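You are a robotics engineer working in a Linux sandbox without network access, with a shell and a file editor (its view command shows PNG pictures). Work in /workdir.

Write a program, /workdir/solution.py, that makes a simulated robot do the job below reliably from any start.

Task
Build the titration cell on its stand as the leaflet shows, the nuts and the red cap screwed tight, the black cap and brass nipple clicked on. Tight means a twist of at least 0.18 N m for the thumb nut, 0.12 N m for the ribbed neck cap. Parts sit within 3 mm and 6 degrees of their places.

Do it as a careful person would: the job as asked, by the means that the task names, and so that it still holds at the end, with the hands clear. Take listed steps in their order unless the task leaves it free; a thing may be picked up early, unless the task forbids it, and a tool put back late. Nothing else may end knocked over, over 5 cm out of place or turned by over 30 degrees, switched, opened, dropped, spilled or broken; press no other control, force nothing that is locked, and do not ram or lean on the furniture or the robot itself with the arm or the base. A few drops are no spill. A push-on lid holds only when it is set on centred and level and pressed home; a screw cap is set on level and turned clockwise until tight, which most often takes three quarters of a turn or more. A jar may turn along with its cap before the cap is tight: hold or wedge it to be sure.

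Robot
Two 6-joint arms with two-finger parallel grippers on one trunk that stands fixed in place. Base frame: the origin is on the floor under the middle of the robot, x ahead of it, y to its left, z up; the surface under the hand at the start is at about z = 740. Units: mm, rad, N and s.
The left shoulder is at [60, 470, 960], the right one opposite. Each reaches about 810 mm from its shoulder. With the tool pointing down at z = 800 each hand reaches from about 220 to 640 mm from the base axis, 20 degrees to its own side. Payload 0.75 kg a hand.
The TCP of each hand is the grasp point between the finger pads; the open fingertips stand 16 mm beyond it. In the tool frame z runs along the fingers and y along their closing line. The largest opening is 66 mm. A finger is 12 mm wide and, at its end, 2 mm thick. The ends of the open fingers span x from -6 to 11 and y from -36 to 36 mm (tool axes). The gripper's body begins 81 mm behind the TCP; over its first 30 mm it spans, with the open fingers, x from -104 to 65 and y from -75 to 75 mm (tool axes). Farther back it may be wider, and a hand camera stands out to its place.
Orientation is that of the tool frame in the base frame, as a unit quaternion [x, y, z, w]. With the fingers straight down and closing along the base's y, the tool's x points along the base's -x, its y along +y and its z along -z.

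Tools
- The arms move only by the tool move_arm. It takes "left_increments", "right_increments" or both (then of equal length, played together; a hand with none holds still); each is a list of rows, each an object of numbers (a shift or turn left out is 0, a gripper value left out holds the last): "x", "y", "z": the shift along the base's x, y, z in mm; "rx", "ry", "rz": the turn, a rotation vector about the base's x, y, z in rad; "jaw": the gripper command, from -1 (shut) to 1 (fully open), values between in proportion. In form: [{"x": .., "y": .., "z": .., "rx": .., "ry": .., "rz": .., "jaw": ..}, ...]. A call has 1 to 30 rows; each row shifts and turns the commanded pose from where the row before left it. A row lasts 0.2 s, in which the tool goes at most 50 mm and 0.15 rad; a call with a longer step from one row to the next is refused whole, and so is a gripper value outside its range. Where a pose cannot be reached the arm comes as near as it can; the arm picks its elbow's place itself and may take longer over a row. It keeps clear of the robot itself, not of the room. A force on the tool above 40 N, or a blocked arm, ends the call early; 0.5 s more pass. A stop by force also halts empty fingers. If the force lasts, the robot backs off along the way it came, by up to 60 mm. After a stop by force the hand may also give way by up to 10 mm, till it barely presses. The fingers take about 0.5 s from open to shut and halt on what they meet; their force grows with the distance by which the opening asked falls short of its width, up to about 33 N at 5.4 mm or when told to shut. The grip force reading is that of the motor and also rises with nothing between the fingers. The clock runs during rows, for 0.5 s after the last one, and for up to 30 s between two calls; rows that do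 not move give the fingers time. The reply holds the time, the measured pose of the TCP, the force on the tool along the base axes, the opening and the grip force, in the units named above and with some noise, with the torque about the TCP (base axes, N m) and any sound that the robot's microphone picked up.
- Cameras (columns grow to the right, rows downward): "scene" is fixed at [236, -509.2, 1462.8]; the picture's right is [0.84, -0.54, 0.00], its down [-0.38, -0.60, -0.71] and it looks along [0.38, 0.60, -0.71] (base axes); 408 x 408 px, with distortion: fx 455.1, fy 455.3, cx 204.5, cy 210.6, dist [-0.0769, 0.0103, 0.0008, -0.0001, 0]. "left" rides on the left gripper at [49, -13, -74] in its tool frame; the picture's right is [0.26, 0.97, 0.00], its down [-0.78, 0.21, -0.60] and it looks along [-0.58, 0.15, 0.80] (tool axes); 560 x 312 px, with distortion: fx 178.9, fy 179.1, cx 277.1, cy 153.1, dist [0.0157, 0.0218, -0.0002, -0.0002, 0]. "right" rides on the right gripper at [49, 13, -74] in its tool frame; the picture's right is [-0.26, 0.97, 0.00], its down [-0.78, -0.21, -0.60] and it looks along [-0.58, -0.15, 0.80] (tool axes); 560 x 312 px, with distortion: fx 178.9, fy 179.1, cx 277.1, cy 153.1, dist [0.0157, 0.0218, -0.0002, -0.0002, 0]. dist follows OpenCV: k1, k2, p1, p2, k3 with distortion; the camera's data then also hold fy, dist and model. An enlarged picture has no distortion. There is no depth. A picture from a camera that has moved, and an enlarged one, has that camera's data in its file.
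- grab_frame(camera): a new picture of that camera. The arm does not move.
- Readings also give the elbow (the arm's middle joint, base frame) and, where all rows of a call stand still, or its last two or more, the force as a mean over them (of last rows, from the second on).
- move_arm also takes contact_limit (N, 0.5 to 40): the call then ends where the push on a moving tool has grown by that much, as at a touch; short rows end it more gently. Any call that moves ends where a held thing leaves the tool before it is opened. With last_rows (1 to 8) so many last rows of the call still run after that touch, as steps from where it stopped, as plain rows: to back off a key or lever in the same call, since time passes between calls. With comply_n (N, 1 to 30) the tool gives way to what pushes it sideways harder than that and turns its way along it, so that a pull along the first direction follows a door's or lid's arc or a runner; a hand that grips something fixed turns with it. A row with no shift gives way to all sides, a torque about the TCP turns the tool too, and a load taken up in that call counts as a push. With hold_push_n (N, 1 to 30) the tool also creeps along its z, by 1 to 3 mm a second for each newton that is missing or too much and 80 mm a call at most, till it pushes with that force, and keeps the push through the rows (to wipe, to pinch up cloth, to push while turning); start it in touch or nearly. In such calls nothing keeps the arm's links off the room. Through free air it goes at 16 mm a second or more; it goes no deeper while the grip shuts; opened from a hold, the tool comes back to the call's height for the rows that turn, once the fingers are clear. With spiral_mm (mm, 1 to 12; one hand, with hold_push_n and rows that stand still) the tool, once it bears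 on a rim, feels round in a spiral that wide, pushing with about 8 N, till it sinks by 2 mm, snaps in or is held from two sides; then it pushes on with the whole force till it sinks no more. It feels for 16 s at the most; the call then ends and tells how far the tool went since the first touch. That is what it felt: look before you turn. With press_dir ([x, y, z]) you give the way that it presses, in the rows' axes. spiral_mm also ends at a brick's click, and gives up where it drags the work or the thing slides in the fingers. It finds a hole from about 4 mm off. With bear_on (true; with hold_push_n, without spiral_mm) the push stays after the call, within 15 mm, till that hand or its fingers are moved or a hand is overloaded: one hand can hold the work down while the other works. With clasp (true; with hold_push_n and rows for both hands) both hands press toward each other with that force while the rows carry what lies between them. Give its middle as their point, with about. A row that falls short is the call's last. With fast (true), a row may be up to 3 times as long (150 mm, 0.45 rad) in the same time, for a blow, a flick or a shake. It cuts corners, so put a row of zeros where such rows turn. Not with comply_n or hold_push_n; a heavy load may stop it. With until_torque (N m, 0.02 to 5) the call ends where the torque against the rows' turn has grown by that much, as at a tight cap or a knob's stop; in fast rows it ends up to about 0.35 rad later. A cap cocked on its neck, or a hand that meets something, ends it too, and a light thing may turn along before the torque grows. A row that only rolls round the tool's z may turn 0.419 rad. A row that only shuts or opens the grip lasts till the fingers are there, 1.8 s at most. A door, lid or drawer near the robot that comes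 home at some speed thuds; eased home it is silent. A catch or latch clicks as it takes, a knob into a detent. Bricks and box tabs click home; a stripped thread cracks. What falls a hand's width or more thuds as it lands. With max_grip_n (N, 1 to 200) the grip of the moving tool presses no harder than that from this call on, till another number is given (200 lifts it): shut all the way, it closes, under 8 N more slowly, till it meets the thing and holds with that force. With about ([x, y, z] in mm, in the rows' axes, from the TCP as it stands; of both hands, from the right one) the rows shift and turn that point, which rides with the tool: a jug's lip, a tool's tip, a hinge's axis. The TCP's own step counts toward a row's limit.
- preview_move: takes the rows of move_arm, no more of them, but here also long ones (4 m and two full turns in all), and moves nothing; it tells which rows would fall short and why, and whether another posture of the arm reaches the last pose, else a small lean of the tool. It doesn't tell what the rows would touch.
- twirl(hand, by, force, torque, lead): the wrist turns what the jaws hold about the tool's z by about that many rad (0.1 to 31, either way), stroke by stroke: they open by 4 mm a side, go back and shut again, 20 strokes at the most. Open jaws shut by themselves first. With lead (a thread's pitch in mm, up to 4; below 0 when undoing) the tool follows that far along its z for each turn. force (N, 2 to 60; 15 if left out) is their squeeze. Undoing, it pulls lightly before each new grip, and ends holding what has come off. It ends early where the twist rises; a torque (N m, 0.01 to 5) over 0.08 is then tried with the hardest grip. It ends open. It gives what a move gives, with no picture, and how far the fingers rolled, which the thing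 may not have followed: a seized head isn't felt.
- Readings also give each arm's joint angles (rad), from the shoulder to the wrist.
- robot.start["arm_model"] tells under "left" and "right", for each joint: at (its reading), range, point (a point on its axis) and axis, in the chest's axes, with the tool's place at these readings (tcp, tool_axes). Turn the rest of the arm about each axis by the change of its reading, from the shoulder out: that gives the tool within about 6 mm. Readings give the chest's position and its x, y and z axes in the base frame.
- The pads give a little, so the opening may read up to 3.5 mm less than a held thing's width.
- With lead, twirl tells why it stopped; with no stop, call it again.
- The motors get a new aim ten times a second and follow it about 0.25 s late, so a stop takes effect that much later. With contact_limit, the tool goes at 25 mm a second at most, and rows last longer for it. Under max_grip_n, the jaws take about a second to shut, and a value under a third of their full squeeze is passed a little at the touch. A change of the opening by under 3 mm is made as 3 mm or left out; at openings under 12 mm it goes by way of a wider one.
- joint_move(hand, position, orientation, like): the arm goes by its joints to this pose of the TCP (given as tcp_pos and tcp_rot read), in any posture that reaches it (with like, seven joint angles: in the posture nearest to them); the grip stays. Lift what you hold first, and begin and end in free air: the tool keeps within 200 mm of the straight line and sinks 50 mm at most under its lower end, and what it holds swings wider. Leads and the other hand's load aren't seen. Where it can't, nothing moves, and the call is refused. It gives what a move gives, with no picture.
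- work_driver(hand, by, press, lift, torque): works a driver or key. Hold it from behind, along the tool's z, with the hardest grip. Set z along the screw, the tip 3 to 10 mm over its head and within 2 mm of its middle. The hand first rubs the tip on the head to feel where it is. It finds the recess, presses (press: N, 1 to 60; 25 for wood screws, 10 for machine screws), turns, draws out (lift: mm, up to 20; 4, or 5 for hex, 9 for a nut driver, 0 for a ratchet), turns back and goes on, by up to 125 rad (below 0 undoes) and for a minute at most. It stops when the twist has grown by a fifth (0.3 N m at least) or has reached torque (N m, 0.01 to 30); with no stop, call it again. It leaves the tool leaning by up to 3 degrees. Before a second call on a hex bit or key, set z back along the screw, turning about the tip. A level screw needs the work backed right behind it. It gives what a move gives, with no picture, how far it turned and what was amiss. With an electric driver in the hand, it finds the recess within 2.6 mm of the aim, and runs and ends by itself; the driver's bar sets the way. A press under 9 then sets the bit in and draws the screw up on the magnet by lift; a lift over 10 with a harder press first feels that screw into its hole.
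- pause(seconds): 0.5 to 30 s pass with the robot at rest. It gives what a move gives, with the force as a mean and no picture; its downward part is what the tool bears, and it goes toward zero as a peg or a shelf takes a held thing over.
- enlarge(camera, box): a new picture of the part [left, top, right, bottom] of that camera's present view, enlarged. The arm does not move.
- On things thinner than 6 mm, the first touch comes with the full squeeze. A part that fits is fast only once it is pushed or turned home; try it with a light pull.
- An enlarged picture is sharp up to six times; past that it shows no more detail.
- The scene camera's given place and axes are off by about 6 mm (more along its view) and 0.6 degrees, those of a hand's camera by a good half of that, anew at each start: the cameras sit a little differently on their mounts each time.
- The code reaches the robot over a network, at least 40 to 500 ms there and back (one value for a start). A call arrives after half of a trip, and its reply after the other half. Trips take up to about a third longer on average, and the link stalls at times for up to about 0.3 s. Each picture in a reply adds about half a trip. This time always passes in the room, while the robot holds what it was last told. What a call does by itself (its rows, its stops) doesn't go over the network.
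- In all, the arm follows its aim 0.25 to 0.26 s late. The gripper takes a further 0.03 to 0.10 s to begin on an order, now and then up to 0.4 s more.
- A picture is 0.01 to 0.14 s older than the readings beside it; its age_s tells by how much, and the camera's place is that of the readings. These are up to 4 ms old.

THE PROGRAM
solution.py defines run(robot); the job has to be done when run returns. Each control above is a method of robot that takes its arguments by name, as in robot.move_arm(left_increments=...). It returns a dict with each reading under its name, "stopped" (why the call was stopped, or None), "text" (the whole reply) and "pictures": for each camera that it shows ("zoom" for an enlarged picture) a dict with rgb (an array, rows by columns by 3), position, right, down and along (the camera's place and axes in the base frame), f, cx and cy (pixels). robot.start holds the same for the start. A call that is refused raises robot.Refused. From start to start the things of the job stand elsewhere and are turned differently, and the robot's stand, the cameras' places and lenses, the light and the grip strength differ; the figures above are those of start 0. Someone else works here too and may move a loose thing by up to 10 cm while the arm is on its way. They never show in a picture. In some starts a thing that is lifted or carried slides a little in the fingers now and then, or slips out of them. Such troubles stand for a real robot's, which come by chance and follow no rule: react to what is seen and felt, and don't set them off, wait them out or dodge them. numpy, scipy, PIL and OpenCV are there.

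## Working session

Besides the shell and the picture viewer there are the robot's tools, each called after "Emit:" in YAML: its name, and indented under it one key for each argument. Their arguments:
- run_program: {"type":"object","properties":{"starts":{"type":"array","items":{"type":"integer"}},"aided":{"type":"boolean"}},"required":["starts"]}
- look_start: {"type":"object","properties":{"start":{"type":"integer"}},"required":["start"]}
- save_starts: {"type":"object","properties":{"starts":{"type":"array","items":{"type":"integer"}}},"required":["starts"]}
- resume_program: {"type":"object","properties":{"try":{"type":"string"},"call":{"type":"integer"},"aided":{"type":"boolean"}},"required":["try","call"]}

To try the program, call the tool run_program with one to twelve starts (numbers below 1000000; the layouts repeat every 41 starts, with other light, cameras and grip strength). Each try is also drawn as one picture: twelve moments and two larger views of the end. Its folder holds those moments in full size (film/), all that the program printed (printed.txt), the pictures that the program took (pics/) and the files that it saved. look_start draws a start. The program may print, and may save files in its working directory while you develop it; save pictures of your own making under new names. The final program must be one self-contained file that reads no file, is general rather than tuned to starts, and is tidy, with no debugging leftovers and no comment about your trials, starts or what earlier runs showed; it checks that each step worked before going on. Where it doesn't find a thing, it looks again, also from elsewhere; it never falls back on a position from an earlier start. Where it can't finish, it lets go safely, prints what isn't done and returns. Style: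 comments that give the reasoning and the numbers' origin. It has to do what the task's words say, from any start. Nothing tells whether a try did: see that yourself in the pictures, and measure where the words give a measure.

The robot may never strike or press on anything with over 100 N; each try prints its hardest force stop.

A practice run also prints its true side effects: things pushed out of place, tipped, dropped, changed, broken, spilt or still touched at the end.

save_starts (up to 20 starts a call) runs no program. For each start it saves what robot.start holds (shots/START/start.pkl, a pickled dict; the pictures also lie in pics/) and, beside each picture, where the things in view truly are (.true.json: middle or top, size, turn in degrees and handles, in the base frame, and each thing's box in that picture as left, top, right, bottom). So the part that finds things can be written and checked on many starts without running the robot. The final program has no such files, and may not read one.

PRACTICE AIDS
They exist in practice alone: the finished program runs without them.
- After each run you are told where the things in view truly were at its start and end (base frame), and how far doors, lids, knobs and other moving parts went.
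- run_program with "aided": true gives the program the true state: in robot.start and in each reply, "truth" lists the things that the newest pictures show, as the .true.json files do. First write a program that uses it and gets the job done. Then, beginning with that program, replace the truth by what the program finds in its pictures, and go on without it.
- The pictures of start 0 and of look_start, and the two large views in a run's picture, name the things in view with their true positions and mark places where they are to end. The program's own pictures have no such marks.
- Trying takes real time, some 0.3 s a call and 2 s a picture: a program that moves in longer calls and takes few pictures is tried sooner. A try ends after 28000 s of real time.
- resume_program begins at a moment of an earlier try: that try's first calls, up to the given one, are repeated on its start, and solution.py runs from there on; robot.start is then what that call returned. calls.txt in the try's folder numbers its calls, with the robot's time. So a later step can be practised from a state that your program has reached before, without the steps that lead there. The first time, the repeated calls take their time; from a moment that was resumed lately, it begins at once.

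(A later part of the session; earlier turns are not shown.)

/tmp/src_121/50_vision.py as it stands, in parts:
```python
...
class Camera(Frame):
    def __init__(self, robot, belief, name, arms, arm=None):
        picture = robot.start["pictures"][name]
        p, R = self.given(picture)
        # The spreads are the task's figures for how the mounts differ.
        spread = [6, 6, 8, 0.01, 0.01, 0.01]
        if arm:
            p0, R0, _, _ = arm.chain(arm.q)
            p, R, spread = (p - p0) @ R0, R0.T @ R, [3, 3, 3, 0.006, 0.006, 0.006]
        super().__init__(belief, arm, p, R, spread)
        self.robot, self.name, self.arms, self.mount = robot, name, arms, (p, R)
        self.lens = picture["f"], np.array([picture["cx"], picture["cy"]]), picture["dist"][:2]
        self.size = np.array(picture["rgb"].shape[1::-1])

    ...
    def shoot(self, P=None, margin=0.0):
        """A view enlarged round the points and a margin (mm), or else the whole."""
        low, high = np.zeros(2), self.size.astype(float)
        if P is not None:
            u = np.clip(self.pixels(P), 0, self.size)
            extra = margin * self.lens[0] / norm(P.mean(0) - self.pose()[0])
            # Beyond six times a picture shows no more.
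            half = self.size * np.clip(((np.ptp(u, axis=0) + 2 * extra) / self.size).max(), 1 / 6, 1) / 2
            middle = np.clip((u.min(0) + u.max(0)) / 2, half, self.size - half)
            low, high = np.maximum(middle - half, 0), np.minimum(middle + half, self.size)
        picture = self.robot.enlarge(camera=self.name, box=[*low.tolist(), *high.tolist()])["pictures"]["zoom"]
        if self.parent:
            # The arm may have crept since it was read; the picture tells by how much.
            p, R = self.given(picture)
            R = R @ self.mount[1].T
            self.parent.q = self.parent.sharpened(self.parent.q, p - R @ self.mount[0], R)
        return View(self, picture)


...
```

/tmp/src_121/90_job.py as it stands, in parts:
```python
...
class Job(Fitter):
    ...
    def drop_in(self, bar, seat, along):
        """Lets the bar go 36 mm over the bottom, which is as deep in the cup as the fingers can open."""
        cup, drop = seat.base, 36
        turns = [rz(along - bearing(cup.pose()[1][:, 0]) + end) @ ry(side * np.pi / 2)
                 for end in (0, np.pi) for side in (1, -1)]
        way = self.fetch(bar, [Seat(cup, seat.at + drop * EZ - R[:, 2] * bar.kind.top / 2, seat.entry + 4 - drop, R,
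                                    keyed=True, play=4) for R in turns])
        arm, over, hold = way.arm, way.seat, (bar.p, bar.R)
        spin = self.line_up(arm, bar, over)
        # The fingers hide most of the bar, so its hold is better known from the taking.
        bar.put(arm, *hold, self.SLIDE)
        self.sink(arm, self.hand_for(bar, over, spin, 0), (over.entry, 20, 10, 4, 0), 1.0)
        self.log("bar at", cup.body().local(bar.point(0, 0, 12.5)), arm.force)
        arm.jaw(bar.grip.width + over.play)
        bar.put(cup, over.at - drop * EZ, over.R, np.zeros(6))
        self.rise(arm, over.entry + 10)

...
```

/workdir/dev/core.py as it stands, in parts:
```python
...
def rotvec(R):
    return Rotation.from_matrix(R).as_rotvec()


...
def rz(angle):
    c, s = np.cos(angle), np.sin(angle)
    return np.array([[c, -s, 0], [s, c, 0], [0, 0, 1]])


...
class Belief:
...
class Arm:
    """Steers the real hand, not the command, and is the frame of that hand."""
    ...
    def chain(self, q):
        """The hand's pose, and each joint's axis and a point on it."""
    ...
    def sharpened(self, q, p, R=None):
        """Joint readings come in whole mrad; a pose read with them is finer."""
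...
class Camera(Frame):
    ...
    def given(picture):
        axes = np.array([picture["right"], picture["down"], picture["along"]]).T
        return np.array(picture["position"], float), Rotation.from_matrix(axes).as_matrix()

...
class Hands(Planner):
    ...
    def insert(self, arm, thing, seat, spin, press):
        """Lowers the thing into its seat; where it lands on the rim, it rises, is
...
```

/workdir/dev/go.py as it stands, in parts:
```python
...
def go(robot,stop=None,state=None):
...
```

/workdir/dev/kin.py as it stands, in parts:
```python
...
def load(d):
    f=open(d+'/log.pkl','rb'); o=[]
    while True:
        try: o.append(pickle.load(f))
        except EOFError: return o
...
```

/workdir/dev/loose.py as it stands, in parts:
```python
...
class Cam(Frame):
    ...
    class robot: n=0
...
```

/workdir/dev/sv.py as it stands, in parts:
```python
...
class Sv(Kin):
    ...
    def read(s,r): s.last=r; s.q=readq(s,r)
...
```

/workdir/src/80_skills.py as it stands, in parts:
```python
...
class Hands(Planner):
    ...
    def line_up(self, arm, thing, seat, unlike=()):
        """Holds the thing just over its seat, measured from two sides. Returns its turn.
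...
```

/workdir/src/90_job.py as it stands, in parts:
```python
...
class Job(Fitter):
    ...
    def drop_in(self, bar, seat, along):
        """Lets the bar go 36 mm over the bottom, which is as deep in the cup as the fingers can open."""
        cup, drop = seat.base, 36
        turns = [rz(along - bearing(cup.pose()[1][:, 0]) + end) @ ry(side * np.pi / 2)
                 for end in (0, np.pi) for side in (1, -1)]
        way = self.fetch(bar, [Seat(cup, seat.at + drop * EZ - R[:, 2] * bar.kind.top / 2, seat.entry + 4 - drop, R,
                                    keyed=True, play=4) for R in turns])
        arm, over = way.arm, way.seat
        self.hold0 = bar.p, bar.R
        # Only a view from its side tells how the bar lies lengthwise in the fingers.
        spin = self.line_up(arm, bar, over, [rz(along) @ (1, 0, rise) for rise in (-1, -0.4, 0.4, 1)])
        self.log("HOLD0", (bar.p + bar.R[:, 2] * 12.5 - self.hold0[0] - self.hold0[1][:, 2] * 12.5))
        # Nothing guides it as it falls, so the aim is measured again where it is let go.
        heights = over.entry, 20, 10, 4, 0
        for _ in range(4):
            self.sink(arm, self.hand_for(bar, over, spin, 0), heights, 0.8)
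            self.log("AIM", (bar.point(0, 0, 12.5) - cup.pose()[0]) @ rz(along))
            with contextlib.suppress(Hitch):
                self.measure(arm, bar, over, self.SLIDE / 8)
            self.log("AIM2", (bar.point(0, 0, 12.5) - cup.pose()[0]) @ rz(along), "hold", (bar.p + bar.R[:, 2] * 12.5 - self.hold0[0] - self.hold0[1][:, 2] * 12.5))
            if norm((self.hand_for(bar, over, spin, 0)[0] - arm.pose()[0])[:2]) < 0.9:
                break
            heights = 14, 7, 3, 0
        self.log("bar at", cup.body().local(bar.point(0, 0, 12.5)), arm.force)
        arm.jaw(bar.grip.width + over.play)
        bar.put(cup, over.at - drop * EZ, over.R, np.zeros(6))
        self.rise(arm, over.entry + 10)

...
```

```bash
cd /workdir; cat > dev/bias.py <<'E'
import sys,re,glob,numpy as np
sys.path.insert(0,'dev')
from kin import load,Rot
from core import *
np.set_printoptions(precision=2,suppress=True,linewidth=200)
class R: pass
for run in sorted(glob.glob('runs/%s'%sys.argv[1])):
    C=load(run); r=R(); r.start=C[0][3]
    for side in ('left','right'):
        a=Arm(r,Belief(),side); p,Rc=Camera.given(r.start['pictures'][side]); p0,R0,_,_=a.chain(a.q)
        mount=((p-p0)@R0,R0.T@Rc)
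        d0=(np.array(r.start[side+'_tcp_pos'])-p0)@R0
        D=[];E=[];last=None
        for n,name,k,rep,_ in C[1:]:
            if side+'_tcp_pos' in rep:
                qj=np.delete(rep[side+'_joint angles'],2); last=a.sharpened(qj,rep[side+'_tcp_pos']); pj,Rj,_,_=a.chain(qj)
                E.append(np.r_[(rep[side+'_tcp_pos']-pj)@Rj,rotvec(Rj.T@Rot.from_quat(rep[side+'_tcp_rot']).as_matrix())*1000])
            elif name=='enlarge' and k['camera']==side and last is not None:
                p,Rr=Camera.given(rep['pictures']['zoom']); Rr=Rr@mount[1].T
                q=a.sharpened(last,p-Rr@mount[0],Rr); (p1,R1,_,_),(p2,R2,_,_)=a.chain(last),a.chain(q)
                D.append(np.r_[(p2-p1)@R1,rotvec(R1.T@R2)*1000])
        D=np.array(D);E=np.array(E)
        print(run[5:],side,'start tcp-chain',d0,'| pic-note',np.median(D,0),'sd',D.std(0)[:3],'| tcp-chain',E.mean(0)[:3],E.std(0))
E
python3 dev/bias.py '122_*'; python3 - <<'E'
import sys; sys.path.insert(0,'/workdir/dev')
from kin import load
s=load('/workdir/runs/122_start98')[0][3]
print(s['arm_model']['left']['at'],s['left_joint angles'],s['arm_model']['left']['tcp'],s['left_tcp_pos'],s['chest position'],s['pictures']['left'])
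E
```

```text
122_start1004 left start tcp-chain [-0.01  0.23 -0.02] | pic-note [-0.56 -0.97 -0.23 -0.25 -1.18 -0.47] sd [0.5  0.51 0.32] | tcp-chain [ 0.03 -0.   -0.16] [0.27 0.31 0.3  0.96 1.32 0.95]
122_start1004 right start tcp-chain [ 0.1   0.06 -0.1 ] | pic-note [ 0.94  0.17 -0.25 -1.2   0.13  0.02] sd [0.47 0.56 0.42] | tcp-chain [-0.11  0.1  -0.08] [0.28 0.31 0.3  1.1  1.09 1.06]
122_start2024 left start tcp-chain [0.16 0.05 0.16] | pic-note [-0.8  -0.   -0.01 -0.12 -0.03  0.28] sd [0.38 0.26 0.3 ] | tcp-chain [-0.01 -0.04 -0.11] [0.28 0.31 0.29 1.04 1.23 1.13]
122_start2024 right start tcp-chain [-0.07  0.22 -0.29] | pic-note [ 0.69 -0.49  0.01  0.12  0.61  0.07] sd [0.46 0.29 0.29] | tcp-chain [-0.   -0.02 -0.06] [0.29 0.27 0.28 0.95 1.16 1.04]
122_start227 left start tcp-chain [-0.13 -0.   -0.32] | pic-note [ 0.04 -0.51  0.23 -1.32 -0.11 -0.1 ] sd [0.22 0.39 0.32] | tcp-chain [-0.17  0.03 -0.23] [0.31 0.27 0.31 1.02 1.09 1.19]
122_start227 right start tcp-chain [-0.21 -0.24 -0.48] | pic-note [ 0.51  0.93 -0.08 -1.29  1.78 -0.26] sd [0.27 0.53 0.31] | tcp-chain [-0.06 -0.05 -0.28] [0.34 0.26 0.3  1.   1.09 1.14]
122_start3013 left start tcp-chain [-0.09 -0.11 -0.12] | pic-note [-0.38  0.27  0.19  0.06  0.46 -0.26] sd [0.35 0.3  0.3 ] | tcp-chain [-0.08 -0.13  0.02] [0.3  0.28 0.29 0.96 1.24 1.32]
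122_start3013 right start tcp-chain [ 0.17 -0.1   0.26] | pic-note [-0.1  -0.48  0.11  0.06 -0.46  0.23] sd [0.38 0.44 0.37] | tcp-chain [ 0.06 -0.04 -0.01] [0.28 0.29 0.31 1.03 1.14 0.99]
122_start3017 left start tcp-chain [0.24 0.27 0.22] | pic-note [-0.65 -0.25 -0.01  0.15 -0.64  0.15] sd [0.53 0.42 0.27] | tcp-chain [0.15 0.05 0.09] [0.32 0.32 0.33 1.06 1.05 1.15]
122_start3017 right start tcp-chain [-0.19  0.5   0.26] | pic-note [ 1.19 -1.21  0.01 -0.2   0.04  0.7 ] sd [0.54 0.43 0.28] | tcp-chain [-0.12  0.13  0.16] [0.32 0.31 0.27 0.96 1.18 1.3 ]
122_start3018 left start tcp-chain [-0.06  0.02 -0.01] | pic-note [ 1.08  0.45  0.04 -0.08 -0.1  -0.1 ] sd [0.64 0.24 0.41] | tcp-chain [-0.01 -0.05 -0.05] [0.29 0.29 0.32 1.06 1.35 1.03]
122_start3018 right start tcp-chain [ 0.08 -0.02  0.26] | pic-note [-0.54  0.   -0.02  0.28  0.12 -0.21] sd [0.46 0.53 0.32] | tcp-chain [-0.02  0.04  0.  ] [0.31 0.33 0.32 1.07 1.2  1.08]
122_start3021 left start tcp-chain [-0.25 -0.16  0.15] | pic-note [-0.7   0.16 -0.21  0.87 -0.11 -0.21] sd [0.61 0.39 0.3 ] | tcp-chain [-0.12  0.02  0.07] [0.32 0.31 0.33 1.07 1.15 1.17]
122_start3021 right start tcp-chain [-0.06 -0.22  0.1 ] | pic-note [ 1.63 -0.66  0.16 -0.49 -0.95  0.02] sd [0.59 0.22 0.43] | tcp-chain [-0.02 -0.14 -0.05] [0.28 0.3  0.33 1.07 1.05 1.11]
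122_start98 left start tcp-chain [-0.18  0.06 -0.19] | pic-note [0.88 0.47 0.38 0.51 1.34 0.62] sd [0.55 0.22 0.27] | tcp-chain [-0.08  0.01 -0.09] [0.3  0.28 0.31 1.1  1.16 1.24]
122_start98 right start tcp-chain [ 0.04  0.04 -0.11] | pic-note [-0.48 -0.08  0.01  1.5  -0.25 -0.1 ] sd [0.4  0.29 0.3 ] | tcp-chain [-0.08  0.07 -0.09] [0.32 0.28 0.27 1.04 1.17 1.23]
[0.87877, 0.15149, 0.0, 1.31737, -0.00192, 1.68424, 0.87633] [0.878, 0.152, 0.0, 1.318, -0.002, 1.684, 0.876] [315.8, 162.1, 118.4] [315.9, 162.1, 1078.5] [-0.0, 0.0, 960.0] {'position': array([ 268.5,  148.8, 1152.3]), 'right': array([-0.2539,  0.9672,  0.0124]), 'down': array([0.7787, 0.1968, 0.5957]), 'along': array([ 0.5737,  0.1608, -0.8032]), 'f': 178.9, 'cx': 277.1, 'cy': 153.1, 'fy': 179.1, 'dist': array([ 0.0157,  0.0218, -0.0002, -0.0002,  0.    ]), 'model': 'radial', 'age_s': 0.033}
```

```bash
cd /workdir; cat > dev/bias2.py <<'E'
import sys,re,glob,numpy as np
sys.path.insert(0,'dev')
from kin import load,Rot
from core import *
np.set_printoptions(precision=2,suppress=True,linewidth=200)
class R: pass
for run in sorted(glob.glob('runs/%s'%sys.argv[1])):
    C=load(run); r=R(); r.start=C[0][3]
    for side in ('left','right'):
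        a=Arm(r,Belief(),side); p,Rc=Camera.given(r.start['pictures'][side]); p0,R0,_,_=a.chain(a.q)
        mount=((p-p0)@R0,R0.T@Rc); A=[];b=[];last=None;M=[];rot=[]
        for n,name,k,rep,_ in C[1:]:
            if side+'_tcp_pos' in rep: last=rep
            elif name=='enlarge' and k['camera']==side and last is not None:
                p,Rr=Camera.given(rep['pictures']['zoom']); Rr=Rr@mount[1].T
                b.append(p-Rr@mount[0]-last[side+'_tcp_pos']); A.append(np.c_[np.eye(3),Rr]); M.append(Rr)
                rot.append(rotvec(Rot.from_quat(last[side+'_tcp_rot']).as_matrix().T@Rr)*1000)
        A=np.vstack(A);bb=np.concatenate(b); x=np.linalg.lstsq(A,bb,rcond=None)[0]
        print(run[5:],side,len(b),'base',x[:3],'tool',x[3:],'res',(bb-A@x).reshape(-1,3).std(0),'rot',np.mean(rot,0),np.std(rot,0))
        if len(sys.argv)>2:
            for bi,Mi in zip(b,M): print(bi,bi@Mi,Mi[:,2],Mi[:,1])
E
python3 dev/bias2.py '122_*'; python3 dev/bias2.py '122_start3021' v | head -70
```

```text
122_start1004 left 33 base [-1.24 -0.06 -0.49] tool [-1.42  0.04 -0.37] res [0.23 0.17 0.23] rot [-0.26 -0.49  0.38] [1.19 1.27 0.76]
122_start1004 right 38 base [ 0.25 -1.08 -0.53] tool [ 0.34  0.99 -0.59] res [0.23 0.23 0.27] rot [-1.11  0.86 -0.53] [1.43 1.32 1.2 ]
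122_start2024 left 40 base [-0.19 -0.59 -0.31] tool [-0.66  0.5  -0.28] res [0.25 0.26 0.29] rot [-0.09  0.71  1.13] [1.07 1.31 0.91]
122_start2024 right 31 base [ 0.8  -0.1  -0.21] tool [ 0.86  0.15 -0.2 ] res [0.19 0.17 0.18] rot [ 0.11  1.24 -0.9 ] [0.82 1.02 0.9 ]
122_start227 left 39 base [-0.65  0.47 -0.17] tool [-0.61 -0.25  0.32] res [0.16 0.17 0.21] rot [-1.48  0.06  0.77] [1.17 0.81 0.86]
122_start227 right 31 base [-0.16 -0.89 -0.33] tool [-0.23  1.06  0.11] res [0.15 0.15 0.18] rot [-1.02  2.   -0.92] [1.31 1.24 0.77]
122_start3013 left 34 base [-0.15 -0.84 -0.23] tool [-0.11  0.95 -0.22] res [0.18 0.21 0.25] rot [0.28 1.21 0.69] [0.98 0.83 0.95]
122_start3013 right 33 base [ 0.76  0.26 -0.37] tool [ 0.43 -0.24 -0.4 ] res [0.2  0.2  0.37] rot [ 0.28  0.28 -0.63] [0.93 1.08 0.66]
122_start3017 left 40 base [-0.36 -1.13 -0.41] tool [-0.23  0.66 -0.49] res [0.18 0.17 0.19] rot [-0.    0.43  1.03] [1.11 0.81 0.76]
122_start3017 right 32 base [ 1.13 -0.03 -0.57] tool [ 1.3  -0.37 -0.69] res [0.17 0.1  0.15] rot [-0.31  0.95 -0.39] [0.74 0.76 0.83]
122_start3018 left 37 base [ 1.01  0.66 -0.14] tool [ 0.97 -0.59 -0.08] res [0.22 0.26 0.33] rot [-0.    0.69  0.77] [0.92 1.19 0.86]
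122_start3018 right 33 base [-0.77  0.81 -0.57] tool [-0.79 -0.92 -0.64] res [0.2  0.18 0.24] rot [ 0.07  0.95 -0.97] [0.97 1.   0.99]
122_start3021 left 40 base [-0.71 -0.95 -0.37] tool [-0.57  1.17 -0.58] res [0.16 0.19 0.17] rot [0.66 0.24 0.54] [0.84 0.9  0.82]
122_start3021 right 32 base [ 1.14 -0.28 -0.47] tool [ 1.23  0.32 -0.4 ] res [0.15 0.12 0.17] rot [-0.49 -0.36 -0.82] [0.78 0.84 0.93]
122_start98 left 39 base [ 0.85  0.49 -0.1 ] tool [ 1.11 -0.4   0.2 ] res [0.19 0.18 0.23] rot [0.77 1.96 1.18] [1.09 1.01 0.98]
122_start98 right 33 base [-0.51  0.73 -0.19] tool [-0.31 -0.83 -0.29] res [0.18 0.19 0.19] rot [ 1.57  0.53 -1.1 ] [1.48 1.15 0.98]
122_start3021 left 40 base [-0.71 -0.95 -0.37] tool [-0.57  1.17 -0.58] res [0.16 0.19 0.17] rot [0.66 0.24 0.54] [0.84 0.9  0.82]
[ 0.33 -0.17  0.24] [-0.38  0.11 -0.18] [ 0.11 -0.11 -0.99] [ 0.71  0.71 -0.  ]
[ 0.46 -0.58  0.46] [-0.77 -0.12 -0.38] [ 0.08 -0.07 -0.99] [0.67 0.74 0.  ]
[ 0.43 -0.93  0.73] [-1.11  0.58  0.13] [ 0.29 -0.59 -0.75] [0.95 0.06 0.31]
[-0.59  0.36  0.03] [ 0.36  0.42 -0.41] [ 0.54 -0.2  -0.82] [-0.16  0.93 -0.34]
[ 0.21 -1.39  0.7 ] [-1.44  0.49 -0.41] [ 0.28 -0.14 -0.95] [ 0.96 -0.06  0.29]
[-0.39  0.54 -0.24] [ 0.32  0.63 -0.06] [ 0.22 -0.35 -0.91] [-0.11  0.92 -0.38]
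[ 0.23 -0.15  0.5 ] [-0.51  0.06 -0.25] [ 0.43 -0.39 -0.82] [0.68 0.73 0.01]
[ 0.24 -0.72  0.32] [-0.71 -0.36 -0.23] [ 0.09 -0.09 -0.99] [ 0.69  0.73 -0.01]
[-0.32 -0.27  0.67] [-0.35 -0.38 -0.6 ] [ 0.62 -0.31 -0.72] [0.46 0.89 0.01]
[-0.07  0.4   0.27] [ 0.12  0.37 -0.3 ] [ 0.17 -0.05 -0.99] [ 0.25  0.97 -0.  ]
[0.23 0.5  0.51] [-0.22  0.53 -0.49] [ 0.16 -0.03 -0.99] [ 0.18  0.98 -0.  ]
[0.1  0.1  0.35] [-0.15  0.11 -0.33] [ 0.17 -0.03 -0.98] [ 0.15  0.99 -0.  ]
[ 0.21 -0.51  0.43] [-0.52 -0.38 -0.28] [ 0.29 -0.13 -0.95] [0.41 0.91 0.  ]
[0.34 0.01 0.31] [-0.34  0.18 -0.26] [ 0.15 -0.09 -0.99] [ 0.5   0.86 -0.  ]
[ 0.25 -0.58  0.17] [-0.59 -0.29 -0.07] [ 0.13 -0.12 -0.98] [ 0.64  0.77 -0.01]
[ 0.52 -0.72  0.06] [-0.88  0.02  0.09] [ 0.09 -0.14 -0.99] [ 0.82  0.57 -0.  ]
[ 0.53 -0.5   0.3 ] [-0.77  0.02 -0.17] [ 0.12 -0.13 -0.98] [ 0.71  0.7  -0.  ]
[0.18 0.06 0.21] [-0.19  0.15 -0.14] [ 0.36 -0.27 -0.89] [0.61 0.8  0.01]
[ 0.03 -0.21  0.34] [-0.21 -0.17 -0.28] [ 0.29 -0.13 -0.95] [0.42 0.91 0.  ]
[ 0.43 -1.08  0.16] [-1.13  0.3  -0.13] [ 0.02 -0.03 -1.  ] [0.99 0.12 0.01]
[ 0.42 -1.4  -0.08] [-1.44  0.25  0.11] [ 0.01 -0.02 -1.  ] [0.99 0.12 0.01]
[ 0.38 -0.28  0.6 ] [-0.68  0.1  -0.32] [ 0.3  -0.34 -0.89] [0.75 0.66 0.  ]
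[-0.15 -0.38  0.39] [-0.38 -0.38 -0.19] [ 0.48 -0.46 -0.74] [0.7  0.71 0.01]
[ 0.13 -0.19  0.38] [-0.42 -0.04 -0.14] [ 0.48 -0.46 -0.75] [0.7  0.71 0.01]
[-0.78  0.19  0.57] [ 0.23  0.14 -0.95] [ 0.65 -0.04 -0.76] [ 0.06  1.   -0.  ]
[-0.75  0.24  0.45] [ 0.31  0.18 -0.83] [ 0.63 -0.05 -0.77] [ 0.08  1.   -0.  ]
[ 0.81 -0.77  0.28] [-0.56  0.84  0.54] [-0.02 -0.89 -0.46] [ 1.   -0.04  0.03]
[ 0.55 -0.82  0.62] [-0.9   0.6   0.43] [-0.02 -0.89 -0.46] [ 1.   -0.03  0.03]
[ 0.7 -1.5  0.3] [-1.6   0.43 -0.26] [ 0.02 -0.02 -1.  ] [0.98 0.18 0.01]
[ 0.44 -1.07  0.14] [-1.14  0.25 -0.11] [ 0.01 -0.02 -1.  ] [0.99 0.17 0.01]
[ 0.65 -0.72  0.1 ] [-0.95  0.22 -0.07] [ 0.01 -0.02 -1.  ] [ 0.88  0.48 -0.  ]
[ 0.92 -0.93  0.42] [-1.28  0.35 -0.38] [ 0.01 -0.04 -1.  ] [ 0.87  0.49 -0.01]
[ 0.68 -0.91  0.08] [-1.12  0.19 -0.06] [ 0.   -0.02 -1.  ] [ 0.89  0.46 -0.01]
[ 0.49 -0.93  0.43] [-1.06  0.01 -0.42] [-0.   -0.01 -1.  ] [ 0.89  0.46 -0.01]
[ 0.   -1.92  0.39] [-1.76  0.79 -0.34] [ 0.01 -0.02 -1.  ] [ 0.91 -0.41  0.02]
[-0.23 -1.91 -0.34] [-1.83  0.56  0.39] [ 0.01 -0.03 -1.  ] [ 0.91 -0.41  0.02]
[ 0.05 -1.85  0.28] [-1.67  0.79 -0.24] [ 0.01 -0.02 -1.  ] [ 0.92 -0.4   0.01]
[ 0.28 -2.12  0.38] [-1.84  1.11 -0.35] [ 0.01 -0.01 -1.  ] [ 0.92 -0.4   0.01]
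[ 0.3  -1.97 -0.17] [-1.68  1.06  0.19] [ 0.01 -0.01 -1.  ] [ 0.92 -0.4   0.01]
[ 0.38 -0.31  0.47] [-0.55  0.09 -0.38] [ 0.11 -0.13 -0.99] [ 0.76  0.65 -0.  ]
122_start3021 right 32 base [ 1.14 -0.28 -0.47] tool [ 1.23  0.32 -0.4 ] res [0.15 0.12 0.17] rot [-0.49 -0.36 -0.82] [0.78 0.84 0.93]
[ 0.21 -0.97 -0.58] [ 0.81 -0.77  0.28] [ 0.24  0.31 -0.92] [-0.79  0.62  0.  ]
[-0.06  0.1  -0.69] [ 0.47 -0.09  0.52] [ 0.58  0.32 -0.75] [-0.14  0.95  0.29]
[ 1.26 -1.64 -0.73] [ 2.15 -0.45 -0.07] [ 0.16  0.53 -0.83] [-0.9  -0.27 -0.34]
[-0.38 -0.   -0.47] [ 0.46 -0.16  0.36] [ 0.17  0.4  -0.9 ] [-0.07  0.92  0.39]
[ 0.87 -1.53 -0.33] [ 1.74 -0.32  0.27] [ 0.34  0.22 -0.91] [-0.9  -0.22 -0.39]
[-0.04 -1.05 -0.71] [ 1.13 -0.57  0.1 ] [ 0.36  0.44 -0.82] [-0.8   0.59 -0.03]
[ 0.2  -1.22 -0.53] [ 1.   -0.89  0.17] [ 0.26  0.3  -0.92] [-0.79  0.61 -0.03]
[-0.03 -0.68 -0.97] [ 0.8  -0.51  0.7 ] [ 0.38  0.23 -0.9 ] [-0.57  0.82 -0.03]
[ 0.04 -0.84 -0.18] [ 0.56 -0.64  0.1 ] [ 0.13  0.09 -0.99] [-0.68  0.74 -0.02]
[ 0.02 -1.29 -0.55] [ 1.1  -0.78  0.4 ] [ 0.12  0.12 -0.99] [-0.8   0.61 -0.03]
[ 0.07 -0.98 -0.49] [ 0.64 -0.79  0.41] [ 0.14  0.08 -0.99] [-0.64  0.77 -0.02]
[ 0.04 -0.6  -0.06] [ 0.27 -0.54  0.03] [ 0.15  0.06 -0.99] [-0.51  0.86 -0.02]
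[-0.09 -0.55 -0.48] [ 0.44 -0.45  0.38] [ 0.29  0.1  -0.95] [-0.4   0.91 -0.03]
[-0.35 -0.88 -0.64] [ 1.03 -0.36  0.35] [ 0.23  0.2  -0.95] [-0.71  0.71 -0.02]
[-0.23 -0.91 -0.61] [ 0.87 -0.59  0.39] [ 0.26  0.15 -0.95] [-0.58  0.82 -0.03]
[ 0.84 -1.23 -1.  ] [ 1.64 -0.6  -0.39] [-0.11  0.76 -0.64] [-0.99 -0.16 -0.03]
[ 1.14 -1.5  -1.21] [ 2.01 -0.84 -0.5 ] [-0.11  0.77 -0.63] [-0.99 -0.16 -0.03]
[ 0.67 -1.78 -0.37] [ 1.68 -0.88 -0.42] [ 0.08  0.45 -0.89] [-0.99  0.13 -0.03]
[ 0.64 -1.5  -1.  ] [ 1.71 -0.81  0.29] [ 0.08  0.44 -0.9 ] [-0.99  0.13 -0.02]
[ 0.1  -1.36 -0.8 ] [ 1.36 -0.77  0.2 ] [ 0.27  0.39 -0.88] [-0.85  0.52 -0.03]
[ 0.39 -1.05 -0.55] [ 0.89 -0.86  0.18] [ 0.26  0.39 -0.88] [-0.86  0.51 -0.03]
[ 1.25 -1.27 -1.04] [ 1.75 -1.01 -0.44] [-0.1   0.76 -0.64] [-0.99 -0.16 -0.03]
[ 0.72 -1.36 -1.21] [ 1.87 -0.46 -0.34] [-0.1   0.76 -0.64] [-0.99 -0.16 -0.03]
[ 1.41 -1.55 -1.37] [ 2.27 -0.57 -0.88] [-0.34  0.75 -0.56] [-0.9  -0.43 -0.02]
[ 1.4  -1.46 -1.5 ] [ 2.33 -0.6  -0.73] [-0.36  0.74 -0.57] [-0.9  -0.44 -0.02]
[ 1.06 -1.15  0.68] [ 1.66 -0.3   0.27] [ 0.29 -0.46 -0.84] [-0.85 -0.53 -0.01]
[ 1.51 -1.09  0.45] [ 1.69 -0.69  0.59] [ 0.31 -0.46 -0.83] [-0.84 -0.54 -0.01]
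[ 0.99 -1.3  -1.01] [ 1.71 -0.75 -0.44] [-0.1   0.76 -0.64] [-0.99 -0.15 -0.02]
```

```bash
cd /workdir; cat > dev/bias3.py <<'E'
import sys,re,glob,numpy as np
sys.path.insert(0,'dev')
from kin import load,Rot
from core import *
np.set_printoptions(precision=2,suppress=True,linewidth=200)
class R: pass
for run in sorted(glob.glob('runs/%s'%sys.argv[1])):
    C=load(run); r=R(); r.start=C[0][3]
    for side in ('left','right'):
        a=Arm(r,Belief(),side); p,Rc=Camera.given(r.start['pictures'][side]); p0,R0,_,_=a.chain(a.q)
        mount=((p-p0)@R0,R0.T@Rc); A=[];b=[];last=None;A2=[];rot=[]
        for n,name,k,rep,_ in C[1:]:
            if side+'_tcp_pos' in rep: last=rep
            elif name=='enlarge' and k['camera']==side and last is not None:
                p,Rr=Camera.given(rep['pictures']['zoom']); Rr=Rr@mount[1].T
                b.append(p-last[side+'_tcp_pos']); A.append(np.c_[np.eye(3),Rr])
                q=a.sharpened(np.delete(last[side+'_joint angles'],2),last[side+'_tcp_pos'])
                rot.append(rotvec(Rr@a.chain(q)[1].T)*1000); A2.append(np.c_[np.eye(3),Rr])
        A=np.vstack(A);bb=np.concatenate(b); x=np.linalg.lstsq(A,bb,rcond=None)[0]; res=(bb-A@x).reshape(-1,3)
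        rr=np.concatenate(rot); y=np.linalg.lstsq(A,rr,rcond=None)[0]
        print(run[5:],side,len(b),'base',x[:3],'m',x[3:],'max res',abs(res).max(0),'rot base',y[:3],'tool',y[3:],(rr-A@y).std().round(2))
print({c[1]:list(c[3]['pictures']) for c in C})
E
python3 dev/bias3.py '122_*'; python3 dev/bias3.py '109_start101[01]'
```

```text
122_start1004 left 33 base [-1.24 -0.06 -0.49] m [ 48.5  -12.76 -74.08] max res [0.65 0.43 0.8 ] rot base [-1.    1.19  1.83] tool [-0.74 -1.15  1.69] 0.63
122_start1004 right 38 base [ 0.25 -1.08 -0.53] m [ 48.57  12.97 -73.81] max res [0.73 0.6  0.97] rot base [-1.1   1.59  1.07] tool [-0.74 -1.4   0.98] 0.84
122_start2024 left 40 base [-0.19 -0.59 -0.31] m [ 48.56 -13.09 -73.92] max res [0.73 1.19 0.9 ] rot base [ 0.26 -0.93  0.69] tool [0.76 0.3  0.57] 0.89
122_start2024 right 31 base [ 0.8  -0.1  -0.21] m [ 48.79  12.96 -73.81] max res [0.47 0.4  0.46] rot base [ 0.16 -0.45 -0.15] tool [-0.16  0.92  0.1 ] 0.71
122_start227 left 39 base [-0.65  0.47 -0.17] m [ 48.65 -12.88 -73.9 ] max res [0.39 0.39 0.48] rot base [-0.85 -0.16  1.58] tool [-1.12  0.5   1.32] 0.66
122_start227 right 31 base [-0.16 -0.89 -0.33] m [ 48.64  13.09 -73.77] max res [0.35 0.3  0.33] rot base [-1.56 -0.5   1.05] tool [-1.4   0.53  0.87] 0.58
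122_start3013 left 34 base [-0.15 -0.84 -0.23] m [ 48.59 -12.84 -73.86] max res [0.45 0.51 0.97] rot base [ 0.43 -0.15  0.27] tool [ 0.47  0.31 -0.16] 0.64
122_start3013 right 33 base [ 0.76  0.26 -0.37] m [ 48.57  12.83 -73.98] max res [0.58 0.57 1.37] rot base [ 1.23 -0.28  0.02] tool [0.77 0.13 0.19] 0.68
122_start3017 left 40 base [-0.36 -1.13 -0.41] m [ 48.56 -12.92 -73.95] max res [0.49 0.33 0.62] rot base [-0.54  0.04 -0.03] tool [-0.18 -0.26  0.25] 0.75
122_start3017 right 32 base [ 1.13 -0.03 -0.57] m [ 48.57  12.92 -73.9 ] max res [0.34 0.27 0.36] rot base [-0.38  0.33 -0.51] tool [-0.43 -0.42  0.12] 0.59
122_start3018 left 37 base [ 1.01  0.66 -0.14] m [ 48.63 -12.96 -73.6 ] max res [0.76 1.2  1.19] rot base [-0.17 -0.04  0.61] tool [-0.01  0.14  0.46] 0.72
122_start3018 right 33 base [-0.77  0.81 -0.57] m [ 48.65  12.9  -73.94] max res [0.58 0.44 0.63] rot base [ 0.21 -0.36 -0.48] tool [ 0.03  0.34 -0.42] 0.79
122_start3021 left 40 base [-0.71 -0.95 -0.37] m [ 48.54 -12.96 -73.9 ] max res [0.36 0.48 0.58] rot base [0.5  0.93 0.16] tool [ 0.62 -0.89  0.1 ] 0.65
122_start3021 right 32 base [ 1.14 -0.28 -0.47] m [ 48.56  12.96 -73.91] max res [0.35 0.27 0.34] rot base [ 0.23  0.75 -0.48] tool [-0.15 -1.   -0.72] 0.74
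122_start98 left 39 base [ 0.85  0.49 -0.1 ] m [ 48.73 -13.   -73.64] max res [0.44 0.42 0.84] rot base [ 1.41 -0.92 -0.41] tool [ 1.69  0.98 -0.37] 0.65
122_start98 right 33 base [-0.51  0.73 -0.19] m [ 48.77  12.81 -73.85] max res [0.56 0.66 0.46] rot base [ 1.67 -1.04 -1.16] tool [ 1.2   1.29 -1.15] 0.65
{'start': ['scene', 'right', 'left'], 'joint_move': [], 'move_arm': [], 'enlarge': ['zoom']}
109_start1010 left 38 base [-0.86  0.48 -0.15] m [ 48.56 -13.05 -73.79] max res [0.75 0.79 1.34] rot base [0.7  1.36 1.59] tool [ 0.63 -1.06  1.33] 0.71
109_start1010 right 33 base [-0.11 -0.63 -0.32] m [ 48.74  12.76 -73.9 ] max res [0.54 0.96 1.39] rot base [1.6  0.66 2.56] tool [0.91 0.06 1.94] 1.0
109_start1011 left 40 base [ 0.18  0.63 -0.17] m [ 48.63 -12.84 -73.85] max res [0.41 0.64 0.86] rot base [-1.    1.17 -0.71] tool [-0.86 -1.01 -0.42] 0.63
109_start1011 right 29 base [-0.7  -0.02 -0.24] m [ 48.67  12.9  -73.84] max res [0.69 0.45 0.47] rot base [-0.78  1.09 -1.55] tool [-0.88 -1.01 -0.97] 0.83
{'start': ['scene', 'right', 'left'], 'joint_move': [], 'move_arm': [], 'enlarge': ['zoom']}
```

```bash
cd /workdir; cp /tmp/src_121/80_skills.py src/80_skills.py; python3 - <<'E'
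p='src/50_vision.py'; s=open(p).read()
s=s.replace('''        spread = [6, 6, 8, 0.01, 0.01, 0.01]
        if arm:
            p0, R0, _, _ = arm.chain(arm.q)
            p, R, spread = (p - p0) @ R0, R0.T @ R, [3, 3, 3, 0.006, 0.006, 0.006]
''','''        spread = [6, 6, 8, 0.01, 0.01, 0.01]
        if arm:
            # A hand camera's given place is the hand's reading, plus the task's figure for the
            # mount, plus an offset of about a mm that does not turn with the hand.
            turned, place = arm.chain(arm.q)[1], np.array([48.6, 12.9 * arm.sign, -73.9])
            self.offset = p - robot.start[name + "_tcp_pos"] - turned @ place
            p, R, spread = place, turned.T @ R, [3, 3, 3, 0.006, 0.006, 0.006]
''')
s=s.replace("p - R @ self.mount[0], R)","p - self.offset - R @ self.mount[0], R)")
open(p,'w').write(s)
p='src/90_job.py'; s=open(p).read()
s=s.replace('''        # Only a view from its side tells how the bar lies lengthwise in the fingers.
        spin = self.line_up(arm, bar, over, [rz(along) @ (1, 0, rise) for rise in (-1, -0.4, 0.4, 1)])
''','''        spin = self.line_up(arm, bar, over)
''')
open(p,'w').write(s)
E
python3 dev/build.py; cat > solution.py <<'E'
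import sys; sys.path.insert(0,'/workdir/dev')
from go import *
def run(robot): go(robot,'gasket')
E
```

```text
(no output)
```

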